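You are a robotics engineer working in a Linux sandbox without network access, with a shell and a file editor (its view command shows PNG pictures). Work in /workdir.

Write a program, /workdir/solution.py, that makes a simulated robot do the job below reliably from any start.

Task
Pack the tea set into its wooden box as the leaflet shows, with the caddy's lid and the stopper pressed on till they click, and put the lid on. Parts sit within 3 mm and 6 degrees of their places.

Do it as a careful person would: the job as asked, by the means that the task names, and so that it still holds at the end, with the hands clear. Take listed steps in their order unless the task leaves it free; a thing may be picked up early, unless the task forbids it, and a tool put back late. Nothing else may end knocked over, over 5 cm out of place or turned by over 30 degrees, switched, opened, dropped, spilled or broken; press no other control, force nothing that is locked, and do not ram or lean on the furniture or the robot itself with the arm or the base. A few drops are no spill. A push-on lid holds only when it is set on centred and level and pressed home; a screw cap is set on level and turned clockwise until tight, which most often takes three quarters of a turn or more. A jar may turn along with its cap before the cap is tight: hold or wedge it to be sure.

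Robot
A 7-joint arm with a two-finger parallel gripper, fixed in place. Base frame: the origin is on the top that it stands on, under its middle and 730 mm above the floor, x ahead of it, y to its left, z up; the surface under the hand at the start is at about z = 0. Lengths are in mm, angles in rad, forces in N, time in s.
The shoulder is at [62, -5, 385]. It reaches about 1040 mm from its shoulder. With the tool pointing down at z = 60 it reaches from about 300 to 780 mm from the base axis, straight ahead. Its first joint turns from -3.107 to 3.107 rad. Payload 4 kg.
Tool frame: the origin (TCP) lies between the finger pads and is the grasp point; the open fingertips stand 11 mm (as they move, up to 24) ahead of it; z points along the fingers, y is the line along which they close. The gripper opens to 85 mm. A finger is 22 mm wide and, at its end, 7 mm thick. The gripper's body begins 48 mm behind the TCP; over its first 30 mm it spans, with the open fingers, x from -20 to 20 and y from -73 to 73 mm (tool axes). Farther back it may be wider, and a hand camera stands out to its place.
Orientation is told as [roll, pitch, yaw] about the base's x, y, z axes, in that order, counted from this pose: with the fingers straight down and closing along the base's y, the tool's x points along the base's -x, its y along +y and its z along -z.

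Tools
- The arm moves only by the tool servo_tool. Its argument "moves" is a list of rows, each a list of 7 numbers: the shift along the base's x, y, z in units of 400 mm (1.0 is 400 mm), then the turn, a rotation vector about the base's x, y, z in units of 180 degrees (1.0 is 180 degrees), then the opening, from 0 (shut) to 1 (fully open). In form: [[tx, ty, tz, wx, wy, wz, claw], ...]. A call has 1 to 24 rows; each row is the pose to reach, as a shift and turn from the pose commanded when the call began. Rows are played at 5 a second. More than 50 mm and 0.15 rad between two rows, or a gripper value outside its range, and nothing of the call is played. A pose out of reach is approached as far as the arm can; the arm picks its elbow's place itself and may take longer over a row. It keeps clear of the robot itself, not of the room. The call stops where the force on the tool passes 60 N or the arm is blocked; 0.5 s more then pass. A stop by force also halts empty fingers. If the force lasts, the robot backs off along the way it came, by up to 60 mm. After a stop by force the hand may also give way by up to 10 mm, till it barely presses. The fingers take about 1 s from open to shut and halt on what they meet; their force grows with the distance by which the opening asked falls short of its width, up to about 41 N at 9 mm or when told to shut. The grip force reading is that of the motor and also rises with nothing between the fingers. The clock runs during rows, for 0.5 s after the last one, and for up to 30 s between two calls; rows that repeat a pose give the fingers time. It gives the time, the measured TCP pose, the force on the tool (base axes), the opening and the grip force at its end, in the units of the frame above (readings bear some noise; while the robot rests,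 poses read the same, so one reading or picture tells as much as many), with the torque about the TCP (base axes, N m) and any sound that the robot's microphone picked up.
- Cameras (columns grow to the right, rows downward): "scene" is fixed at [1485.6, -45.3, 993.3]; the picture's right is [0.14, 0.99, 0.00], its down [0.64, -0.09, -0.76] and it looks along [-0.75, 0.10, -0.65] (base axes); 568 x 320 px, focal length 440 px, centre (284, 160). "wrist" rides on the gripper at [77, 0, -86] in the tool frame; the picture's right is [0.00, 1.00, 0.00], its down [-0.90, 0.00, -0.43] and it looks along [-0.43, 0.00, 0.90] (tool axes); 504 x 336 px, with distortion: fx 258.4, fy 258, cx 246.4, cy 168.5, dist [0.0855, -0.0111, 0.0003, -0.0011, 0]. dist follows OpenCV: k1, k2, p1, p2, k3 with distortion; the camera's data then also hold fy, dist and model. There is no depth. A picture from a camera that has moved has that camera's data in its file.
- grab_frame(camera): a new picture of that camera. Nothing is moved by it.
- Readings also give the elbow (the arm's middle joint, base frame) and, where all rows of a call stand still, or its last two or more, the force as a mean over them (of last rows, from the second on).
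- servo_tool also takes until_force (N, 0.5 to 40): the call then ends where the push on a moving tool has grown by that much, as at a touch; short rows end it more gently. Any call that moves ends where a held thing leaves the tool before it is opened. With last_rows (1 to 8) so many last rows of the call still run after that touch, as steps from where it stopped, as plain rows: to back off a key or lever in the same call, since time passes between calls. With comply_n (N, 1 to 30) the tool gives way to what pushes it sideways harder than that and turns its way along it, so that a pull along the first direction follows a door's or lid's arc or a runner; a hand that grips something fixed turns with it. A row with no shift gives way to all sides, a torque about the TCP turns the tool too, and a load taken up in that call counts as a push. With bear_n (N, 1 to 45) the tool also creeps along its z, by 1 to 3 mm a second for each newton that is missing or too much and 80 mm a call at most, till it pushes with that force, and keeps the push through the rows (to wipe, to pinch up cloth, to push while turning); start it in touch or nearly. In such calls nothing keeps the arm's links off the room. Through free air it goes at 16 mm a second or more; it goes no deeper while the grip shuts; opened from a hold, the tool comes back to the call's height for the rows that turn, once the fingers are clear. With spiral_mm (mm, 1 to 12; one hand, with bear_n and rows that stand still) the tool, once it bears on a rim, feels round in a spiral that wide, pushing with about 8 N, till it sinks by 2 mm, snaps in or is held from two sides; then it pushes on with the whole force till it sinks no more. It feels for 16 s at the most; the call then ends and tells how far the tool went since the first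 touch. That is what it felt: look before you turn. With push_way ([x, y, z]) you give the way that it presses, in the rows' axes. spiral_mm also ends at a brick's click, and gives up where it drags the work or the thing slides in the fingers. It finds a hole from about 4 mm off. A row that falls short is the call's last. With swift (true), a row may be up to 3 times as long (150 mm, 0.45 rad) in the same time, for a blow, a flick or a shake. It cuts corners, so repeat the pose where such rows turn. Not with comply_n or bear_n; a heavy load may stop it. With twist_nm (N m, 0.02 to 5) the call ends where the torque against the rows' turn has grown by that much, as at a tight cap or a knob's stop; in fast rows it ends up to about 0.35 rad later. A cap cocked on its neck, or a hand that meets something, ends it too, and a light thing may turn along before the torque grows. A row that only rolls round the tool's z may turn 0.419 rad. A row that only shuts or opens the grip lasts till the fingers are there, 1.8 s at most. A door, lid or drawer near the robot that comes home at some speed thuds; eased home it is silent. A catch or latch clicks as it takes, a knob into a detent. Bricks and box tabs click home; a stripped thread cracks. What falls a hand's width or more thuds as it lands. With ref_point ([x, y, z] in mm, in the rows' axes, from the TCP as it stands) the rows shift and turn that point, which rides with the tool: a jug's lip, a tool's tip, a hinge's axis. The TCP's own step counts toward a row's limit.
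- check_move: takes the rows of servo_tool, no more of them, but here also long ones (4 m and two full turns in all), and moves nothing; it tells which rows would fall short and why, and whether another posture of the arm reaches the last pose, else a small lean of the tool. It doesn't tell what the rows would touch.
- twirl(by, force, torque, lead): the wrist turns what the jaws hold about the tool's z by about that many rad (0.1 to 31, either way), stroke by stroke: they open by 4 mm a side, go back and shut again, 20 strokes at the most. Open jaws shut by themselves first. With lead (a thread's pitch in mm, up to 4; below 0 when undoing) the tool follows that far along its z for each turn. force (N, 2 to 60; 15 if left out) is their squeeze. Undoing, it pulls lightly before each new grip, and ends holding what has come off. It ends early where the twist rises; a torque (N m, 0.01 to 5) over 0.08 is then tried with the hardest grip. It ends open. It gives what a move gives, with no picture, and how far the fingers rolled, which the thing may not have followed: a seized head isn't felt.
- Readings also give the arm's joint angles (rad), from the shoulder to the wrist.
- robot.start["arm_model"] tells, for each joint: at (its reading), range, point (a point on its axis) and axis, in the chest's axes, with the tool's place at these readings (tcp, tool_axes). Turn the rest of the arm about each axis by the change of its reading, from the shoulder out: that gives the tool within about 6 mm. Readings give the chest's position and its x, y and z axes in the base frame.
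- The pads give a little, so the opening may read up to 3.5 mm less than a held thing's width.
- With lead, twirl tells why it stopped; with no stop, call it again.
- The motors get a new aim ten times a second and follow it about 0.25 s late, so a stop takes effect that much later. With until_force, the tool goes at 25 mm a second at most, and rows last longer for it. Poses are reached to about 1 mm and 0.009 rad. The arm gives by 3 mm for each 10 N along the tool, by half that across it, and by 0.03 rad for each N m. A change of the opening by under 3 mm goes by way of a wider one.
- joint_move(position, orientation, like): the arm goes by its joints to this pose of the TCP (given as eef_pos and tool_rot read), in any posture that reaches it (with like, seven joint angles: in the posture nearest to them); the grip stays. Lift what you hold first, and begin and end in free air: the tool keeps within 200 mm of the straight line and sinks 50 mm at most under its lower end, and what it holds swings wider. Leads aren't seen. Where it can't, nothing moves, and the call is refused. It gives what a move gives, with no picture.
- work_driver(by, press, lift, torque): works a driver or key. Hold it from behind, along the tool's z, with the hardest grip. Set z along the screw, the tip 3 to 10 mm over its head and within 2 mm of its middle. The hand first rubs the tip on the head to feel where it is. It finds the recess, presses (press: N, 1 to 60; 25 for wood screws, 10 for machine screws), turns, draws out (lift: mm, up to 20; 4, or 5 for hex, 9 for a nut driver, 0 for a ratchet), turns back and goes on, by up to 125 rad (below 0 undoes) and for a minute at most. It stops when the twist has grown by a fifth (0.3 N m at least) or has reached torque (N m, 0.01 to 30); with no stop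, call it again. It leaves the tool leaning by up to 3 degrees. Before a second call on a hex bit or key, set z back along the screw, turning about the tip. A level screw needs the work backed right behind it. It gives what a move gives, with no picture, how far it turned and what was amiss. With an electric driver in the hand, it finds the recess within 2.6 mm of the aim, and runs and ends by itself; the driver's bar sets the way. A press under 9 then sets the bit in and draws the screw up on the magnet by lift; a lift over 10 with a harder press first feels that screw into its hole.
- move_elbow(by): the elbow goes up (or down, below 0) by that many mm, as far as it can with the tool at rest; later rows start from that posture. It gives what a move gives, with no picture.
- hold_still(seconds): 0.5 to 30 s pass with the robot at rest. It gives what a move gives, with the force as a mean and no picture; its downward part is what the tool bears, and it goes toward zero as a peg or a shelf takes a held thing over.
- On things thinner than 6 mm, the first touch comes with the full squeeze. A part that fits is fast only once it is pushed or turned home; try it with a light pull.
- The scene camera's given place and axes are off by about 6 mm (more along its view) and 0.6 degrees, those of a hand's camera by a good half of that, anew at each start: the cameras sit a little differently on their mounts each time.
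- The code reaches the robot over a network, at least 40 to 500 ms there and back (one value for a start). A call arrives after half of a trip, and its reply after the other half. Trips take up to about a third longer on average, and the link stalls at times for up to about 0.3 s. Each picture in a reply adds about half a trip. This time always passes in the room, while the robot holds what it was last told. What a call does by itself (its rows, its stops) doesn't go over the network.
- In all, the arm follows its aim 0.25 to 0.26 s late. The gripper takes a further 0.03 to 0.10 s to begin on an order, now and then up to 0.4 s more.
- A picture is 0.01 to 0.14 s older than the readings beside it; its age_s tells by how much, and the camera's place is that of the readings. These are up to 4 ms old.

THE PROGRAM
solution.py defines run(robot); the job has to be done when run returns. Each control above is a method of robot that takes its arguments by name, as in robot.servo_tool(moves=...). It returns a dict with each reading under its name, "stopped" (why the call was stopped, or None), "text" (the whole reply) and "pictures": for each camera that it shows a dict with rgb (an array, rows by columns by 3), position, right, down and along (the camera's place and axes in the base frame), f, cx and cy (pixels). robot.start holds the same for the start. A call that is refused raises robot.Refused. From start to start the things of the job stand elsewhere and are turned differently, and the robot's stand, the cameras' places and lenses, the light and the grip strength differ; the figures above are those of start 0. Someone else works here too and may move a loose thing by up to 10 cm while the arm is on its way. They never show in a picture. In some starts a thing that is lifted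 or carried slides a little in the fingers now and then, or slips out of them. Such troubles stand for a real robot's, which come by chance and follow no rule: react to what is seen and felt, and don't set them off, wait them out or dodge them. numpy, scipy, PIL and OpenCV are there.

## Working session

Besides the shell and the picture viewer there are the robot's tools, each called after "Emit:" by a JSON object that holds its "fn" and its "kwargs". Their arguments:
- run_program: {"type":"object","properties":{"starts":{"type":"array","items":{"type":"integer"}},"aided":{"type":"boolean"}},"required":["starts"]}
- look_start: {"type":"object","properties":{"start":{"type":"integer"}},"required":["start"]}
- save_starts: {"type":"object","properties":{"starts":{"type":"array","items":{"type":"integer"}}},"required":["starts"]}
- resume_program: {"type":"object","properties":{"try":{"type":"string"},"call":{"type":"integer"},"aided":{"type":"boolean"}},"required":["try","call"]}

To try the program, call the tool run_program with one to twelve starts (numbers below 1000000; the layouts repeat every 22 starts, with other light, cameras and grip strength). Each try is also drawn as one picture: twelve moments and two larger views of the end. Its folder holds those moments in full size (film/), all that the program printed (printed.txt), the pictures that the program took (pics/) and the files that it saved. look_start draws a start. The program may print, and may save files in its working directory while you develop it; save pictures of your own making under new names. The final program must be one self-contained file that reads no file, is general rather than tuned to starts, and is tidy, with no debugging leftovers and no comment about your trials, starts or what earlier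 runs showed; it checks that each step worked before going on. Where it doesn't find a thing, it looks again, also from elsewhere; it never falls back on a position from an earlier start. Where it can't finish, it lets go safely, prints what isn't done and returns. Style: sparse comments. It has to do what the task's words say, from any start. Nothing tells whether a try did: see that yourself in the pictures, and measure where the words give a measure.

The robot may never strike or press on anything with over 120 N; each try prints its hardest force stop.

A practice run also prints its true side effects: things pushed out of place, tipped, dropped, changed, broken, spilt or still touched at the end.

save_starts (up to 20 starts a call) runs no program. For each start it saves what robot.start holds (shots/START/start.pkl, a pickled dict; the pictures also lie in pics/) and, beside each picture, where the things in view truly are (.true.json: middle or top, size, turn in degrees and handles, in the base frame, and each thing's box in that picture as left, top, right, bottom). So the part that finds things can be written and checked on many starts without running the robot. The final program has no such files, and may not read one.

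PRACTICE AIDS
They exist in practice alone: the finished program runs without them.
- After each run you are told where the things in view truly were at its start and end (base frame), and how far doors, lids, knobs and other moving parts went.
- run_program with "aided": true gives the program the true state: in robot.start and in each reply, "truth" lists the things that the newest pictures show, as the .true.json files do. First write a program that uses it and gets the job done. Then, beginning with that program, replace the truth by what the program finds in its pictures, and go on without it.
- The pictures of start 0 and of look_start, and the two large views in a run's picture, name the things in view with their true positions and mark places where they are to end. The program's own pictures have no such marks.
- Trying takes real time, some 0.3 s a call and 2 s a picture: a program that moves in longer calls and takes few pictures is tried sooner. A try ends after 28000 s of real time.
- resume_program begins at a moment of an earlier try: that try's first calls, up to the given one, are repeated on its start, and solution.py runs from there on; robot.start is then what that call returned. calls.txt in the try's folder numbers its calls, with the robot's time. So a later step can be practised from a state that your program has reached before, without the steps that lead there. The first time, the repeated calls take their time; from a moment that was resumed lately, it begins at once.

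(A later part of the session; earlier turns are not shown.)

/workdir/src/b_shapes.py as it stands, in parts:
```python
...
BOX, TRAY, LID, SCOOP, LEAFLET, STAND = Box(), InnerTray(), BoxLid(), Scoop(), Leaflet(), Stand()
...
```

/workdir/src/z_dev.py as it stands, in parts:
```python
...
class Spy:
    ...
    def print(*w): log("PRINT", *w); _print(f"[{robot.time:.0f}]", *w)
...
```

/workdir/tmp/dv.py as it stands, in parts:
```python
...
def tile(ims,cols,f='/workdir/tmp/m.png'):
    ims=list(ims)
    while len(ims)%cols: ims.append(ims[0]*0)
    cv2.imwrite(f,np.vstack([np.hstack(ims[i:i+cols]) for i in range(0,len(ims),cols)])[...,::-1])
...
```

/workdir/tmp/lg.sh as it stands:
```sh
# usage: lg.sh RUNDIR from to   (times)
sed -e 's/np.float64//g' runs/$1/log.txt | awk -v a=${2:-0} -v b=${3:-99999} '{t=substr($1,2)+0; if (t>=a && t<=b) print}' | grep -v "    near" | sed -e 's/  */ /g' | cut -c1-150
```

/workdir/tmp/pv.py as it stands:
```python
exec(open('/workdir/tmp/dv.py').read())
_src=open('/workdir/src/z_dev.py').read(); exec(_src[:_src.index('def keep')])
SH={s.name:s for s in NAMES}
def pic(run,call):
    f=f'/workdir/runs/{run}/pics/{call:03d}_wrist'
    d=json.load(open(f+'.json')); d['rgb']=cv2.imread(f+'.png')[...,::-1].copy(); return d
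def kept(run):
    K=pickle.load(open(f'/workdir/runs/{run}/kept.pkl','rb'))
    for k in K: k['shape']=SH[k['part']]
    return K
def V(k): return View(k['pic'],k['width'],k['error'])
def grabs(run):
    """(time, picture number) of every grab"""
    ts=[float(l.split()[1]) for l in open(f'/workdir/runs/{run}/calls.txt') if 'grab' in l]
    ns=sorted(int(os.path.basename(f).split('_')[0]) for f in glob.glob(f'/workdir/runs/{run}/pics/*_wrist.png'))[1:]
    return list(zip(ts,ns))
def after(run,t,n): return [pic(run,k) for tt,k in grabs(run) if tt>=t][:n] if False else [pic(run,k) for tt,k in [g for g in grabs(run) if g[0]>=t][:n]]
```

View /workdir/tmp/v.png

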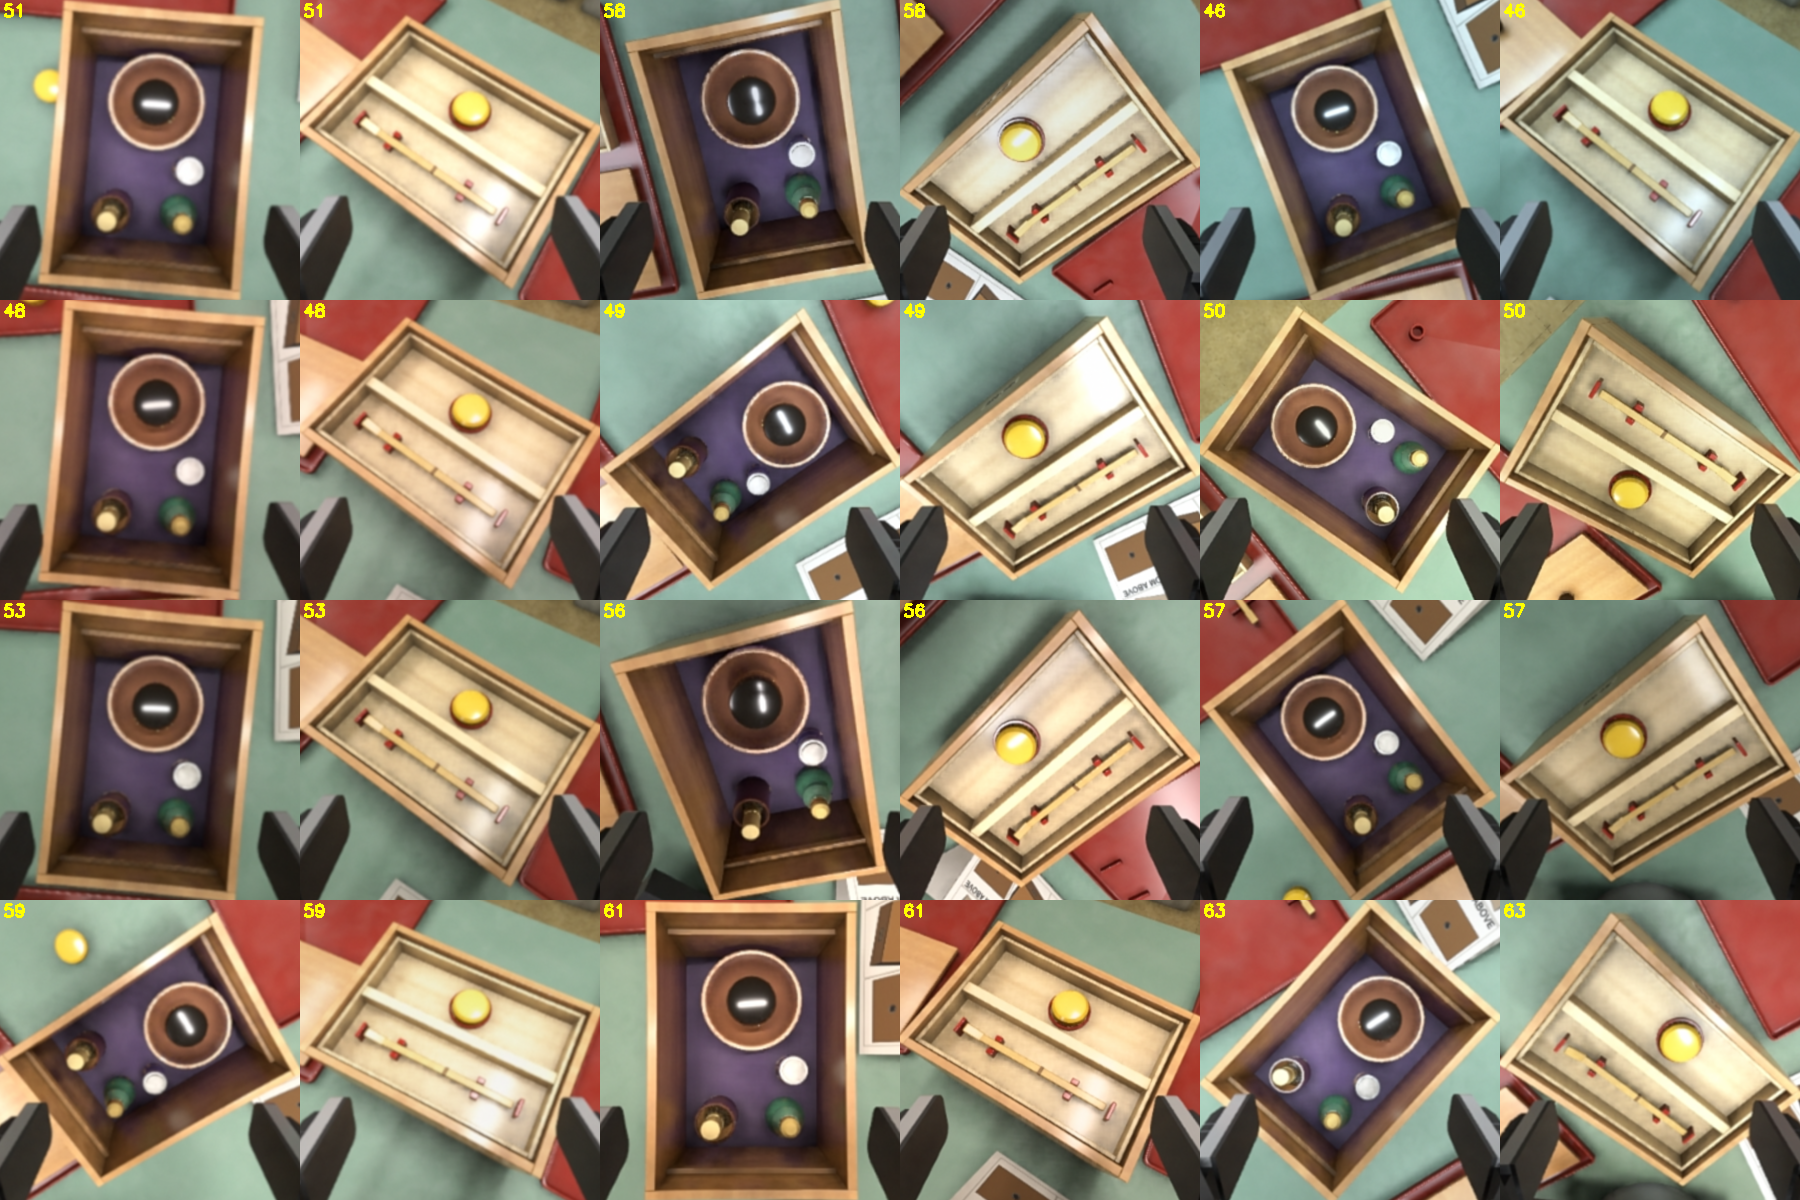

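```bash
cd /workdir && export OMP_NUM_THREADS=1 OPENBLAS_NUM_THREADS=1; cp tmp/v.png tmp/v025.png; timeout 200 python3 tmp/vf.py 024 42:352,143,136 23:392,115,130 30:332,181,133 38:333,115,136 22:388,100,-60; cat > tmp/t7.py <<'EOF'
exec(open('/workdir/tmp/pv.py').read())
ims=[]
for run in ('024_start22','024_start42','024_start32'):
    K=kept(run)
    ks=[k for k in K if k['shape'] is LID and k['tag'] in('locate',)][:2]+[k for k in K if k['shape'] is LID and k['tag']=='track'][-2:]
    ims+=[k['pic']['rgb'] for k in ks]
tile(ims,4)
EOF
python3 tmp/t7.py; ls tmp/*leaf* 2>/dev/null
```

```text
42 cal0.99 bowl 1.1/+0.2 lid 1.6/+0.4 napki 0.2/+1.0 gourd 0.1/+1.1 stopp 0.2/-0.3 tube 0.4/-0.6 whisk 0.7/-0.0 tray 0.8/+0.0/-0.0d scoop 3.2/+2.6/-0.0d incen 1.3/-0.7
23 cal1.00 bowl 1.2/+0.2 lid 0.4/+0.4 napki 1.0/+1.1 gourd 0.6/+0.8 stopp 0.6/-0.3 tube 0.6/-0.6 whisk 0.7/+0.2 tray 0.6/+0.1/-0.1d scoop 0.8/+3.1/0.1d incen 0.7/-0.3
30 cal1.00 bowl 1.0/+0.3 lid 2.0/+0.2 napki 0.9/+1.5 gourd 0.3/+1.0 stopp 0.3/-0.4 tube 1.1/-0.5 whisk 0.5/+0.1 tray 0.8/+0.1/-0.2d scoop 0.5/+2.2/-0.5d incen 1.4/-1.2
38 cal0.99 bowl 1.2/+0.5 lid 0.5/+0.4 napki 1.1/+2.0 gourd 1.1/+1.9 stopp 1.1/+0.1 tube 1.4/-0.1 whisk 0.3/+0.3 tray 0.7/+0.1/0.2d scoop 0.4/+2.8/0.3d incen 1.4/-0.9
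22 cal0.99 bowl 1.2/+0.1 lid 0.2/+0.2 napki 0.5/+1.4 gourd 1.3/+0.6 stopp 1.1/+0.1 tube 0.7/+0.4 whisk 1.0/+0.7 tray 0.9/-0.0/0.0d scoop 0.9/+2.5/0.1d incen 1.1/-1.4
```

View /workdir/tmp/m.png

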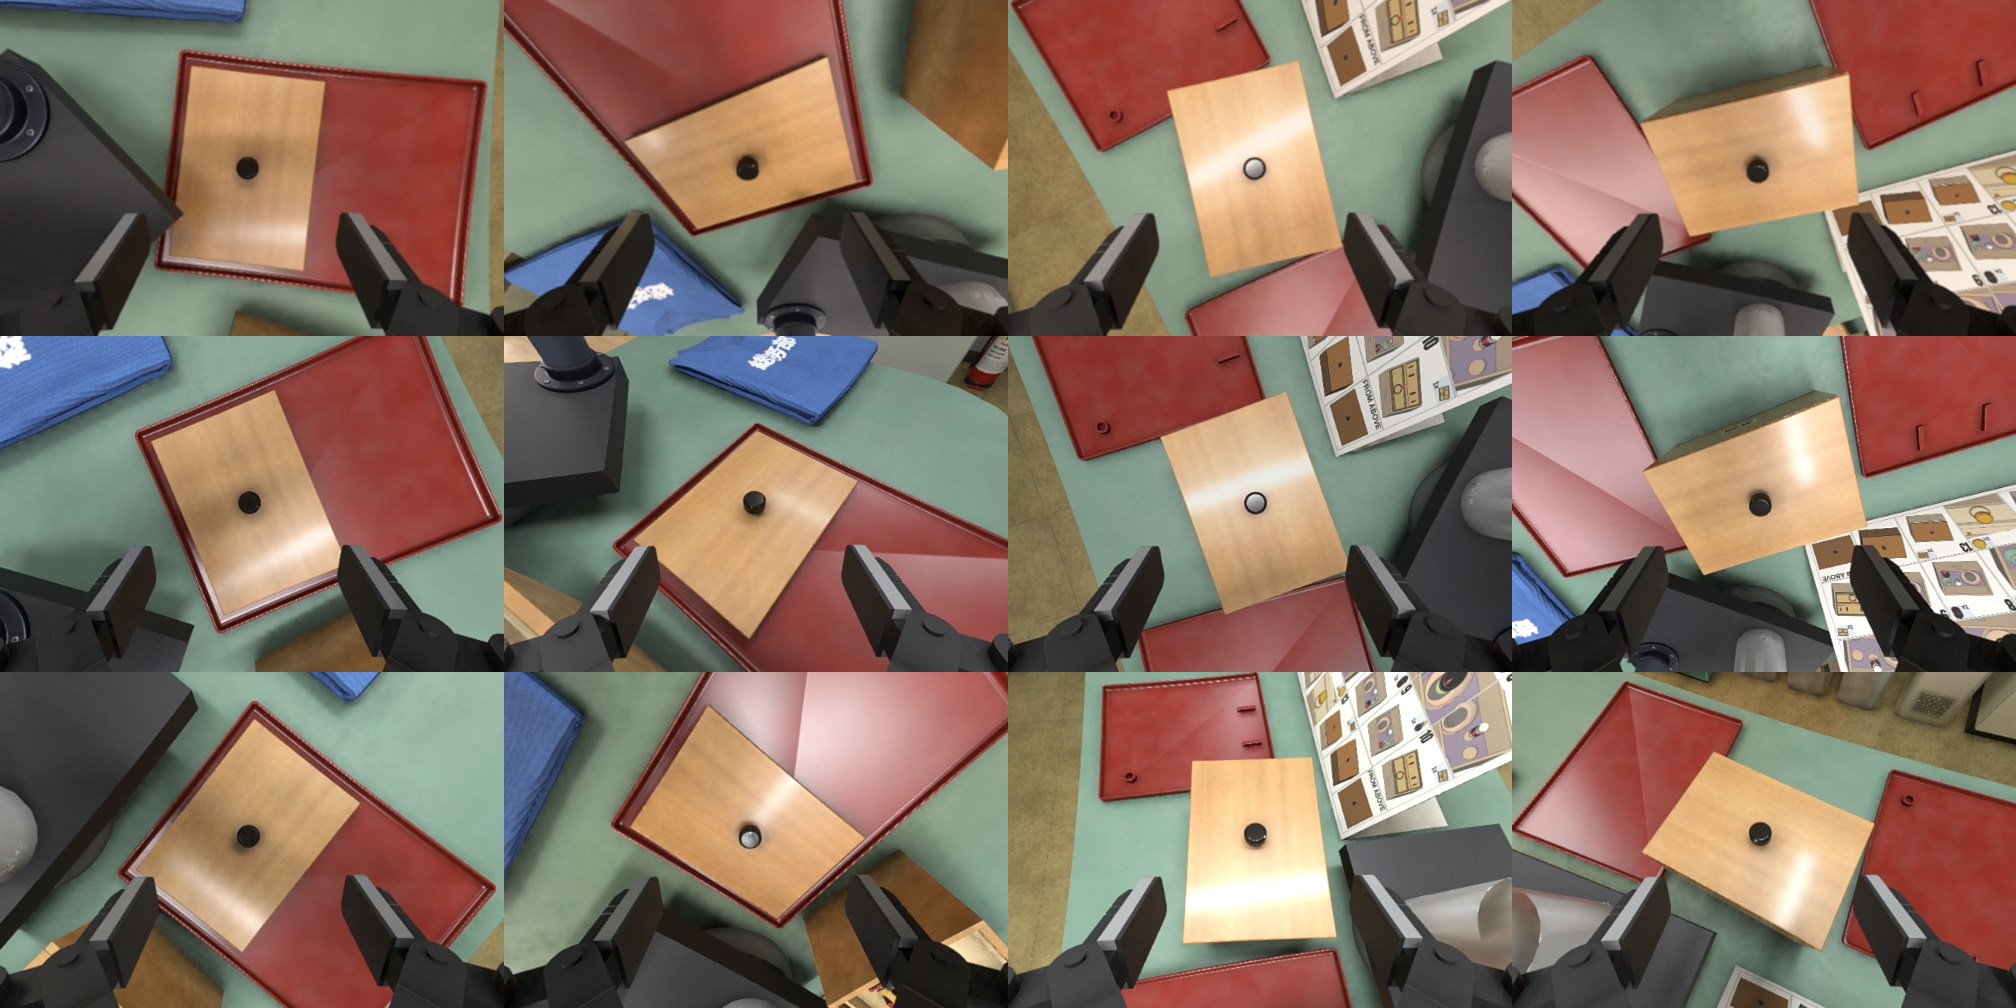

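```bash
cd /workdir && export OMP_NUM_THREADS=1; sh tmp/lg.sh 024_start42 0 2000 | grep -B22 "placed scoop" | grep -v route | cut -c1-150; cat > tmp/cs.py <<'EOF'
"""contact sheet: cs.py RUN from to [cols] (indices into the wrist pictures)"""
exec(open('/workdir/tmp/pv.py').read())
run=sys.argv[1]; g=grabs(run); a,b=int(sys.argv[2]),int(sys.argv[3]); cols=int(sys.argv[4]) if len(sys.argv)>4 else 12
ims=[]; w=2000//cols
for i,(t,n) in list(enumerate(g))[a:b]:
    im=cv2.resize(pic(run,n)['rgb'],(w,w*2//3),interpolation=cv2.INTER_AREA); cv2.putText(im,f'{i} {t:.0f}',(2,12),0,.4,(255,255,0),1); ims.append(im)
tile(ims,cols); print(len(g))
EOF
python3 tmp/cs.py 025_start57 20 200 14
```

```text
[726 #482] seen [-0.16 0.07 -0. ] 0.93
[730 #485] seen [-0.32 0.3 0. ] 0.9
[734 #488] gripped 8.0 41.0 [-0.02 -0.17 -0.14]
[736 #490] watch [-0.04 0.05 -0.19] 0.16 0.94 0.87 8.0
[736 #490] truth-est [0.1 0.03 0.62] tilt 0 0.0
[740 #493] watch [-0.64 0.14 0.5 ] 0.25 0.94 0.87 8.0
[740 #493] truth-est [0.23 0.04 0.6 ] tilt 0 0.3
[740 #493] box [-0.07 -0.07 -0.01] 1.0
[743 #496] watch [ 1.46 0.13 -0.02] 1.17 0.8 0.87 8.0
[743 #496] truth-est [ 0.97 -0.13 0.5 ] tilt 0 0.3
[750 #503] touch [0. 0.] [ 0.2 0.72 3.9 0.18 0.02 -0.03] False
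[751 #505] watch [1.67 0.1 0.71] 1.76 0.75 0.87 8.0
[751 #505] truth-est [0.56 0.2 0.62] tilt 0 0.2
[760 #513] touch [1.4 0. ] [ 1.63 0.03 -0.45 -0.4 -0.1 0.08] False
[777 #523] track box [ 0.2 0.08 0. -0. ] 0.99
[777 #523] track scoop [ 1.21 -0.89 0. -0.2 ] 0.73
[777 #523] truth-est [1.2 1.47 0.49] tilt 0 0.0
[777 #523] loosened scoop [327.8 113.53 111.01] 0.73 [329.03 114.77 116.32] 1.0 0.79
[777 #523] placed scoop [ 1.68 -1.57 -0. -0. -0. -0.13] False
178
```

View /workdir/tmp/m.png

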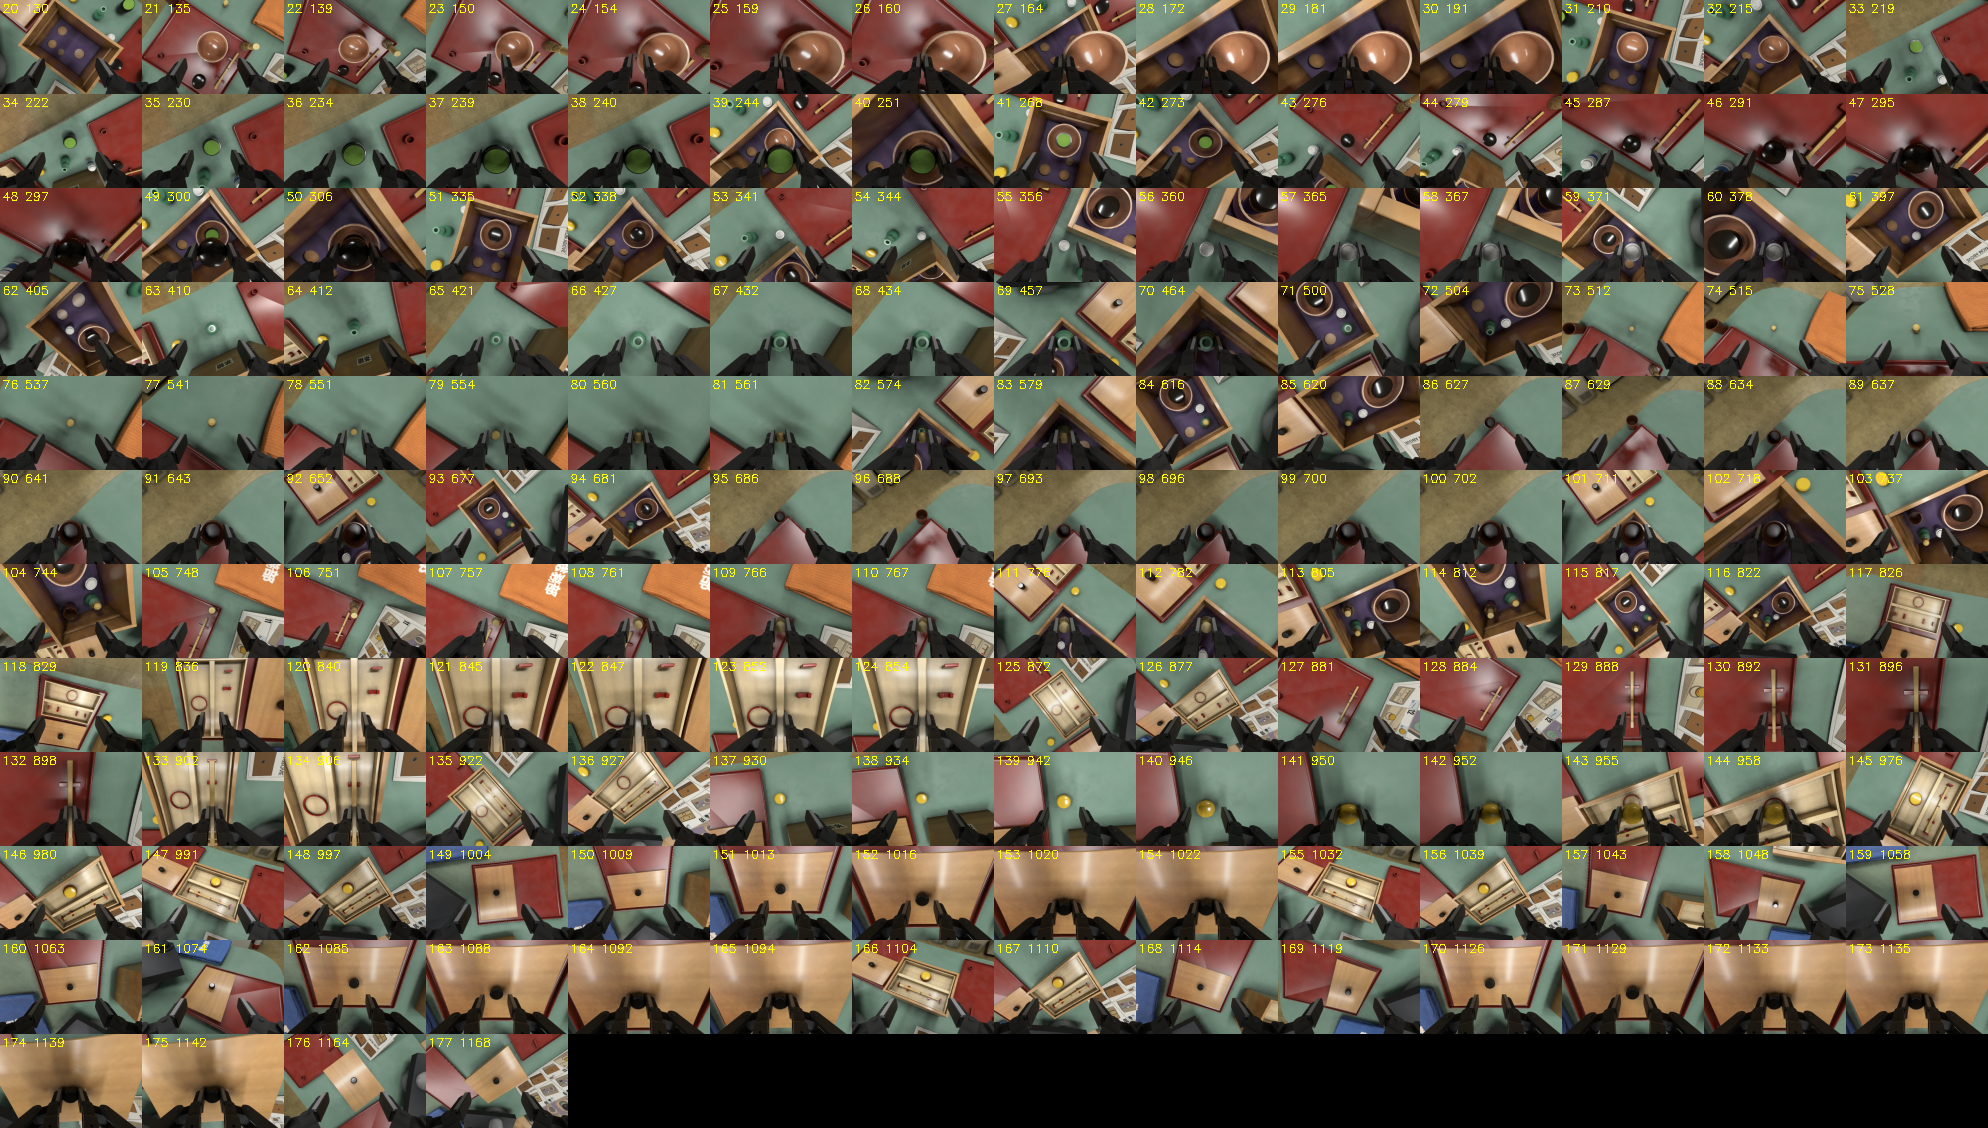

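```bash
cd /workdir; cmp solution.py old/final_025.py && echo same; wc -l src/*.py solution.py
```

```text
same
   119 src/a_base.py
   198 src/b_shapes.py
   230 src/c_view.py
   136 src/d_find.py
   299 src/e_arm.py
   299 src/f_plan.py
   265 src/g_look.py
   396 src/h_pack.py
    61 src/z_dev.py
  1909 solution.py
  3912 total
```

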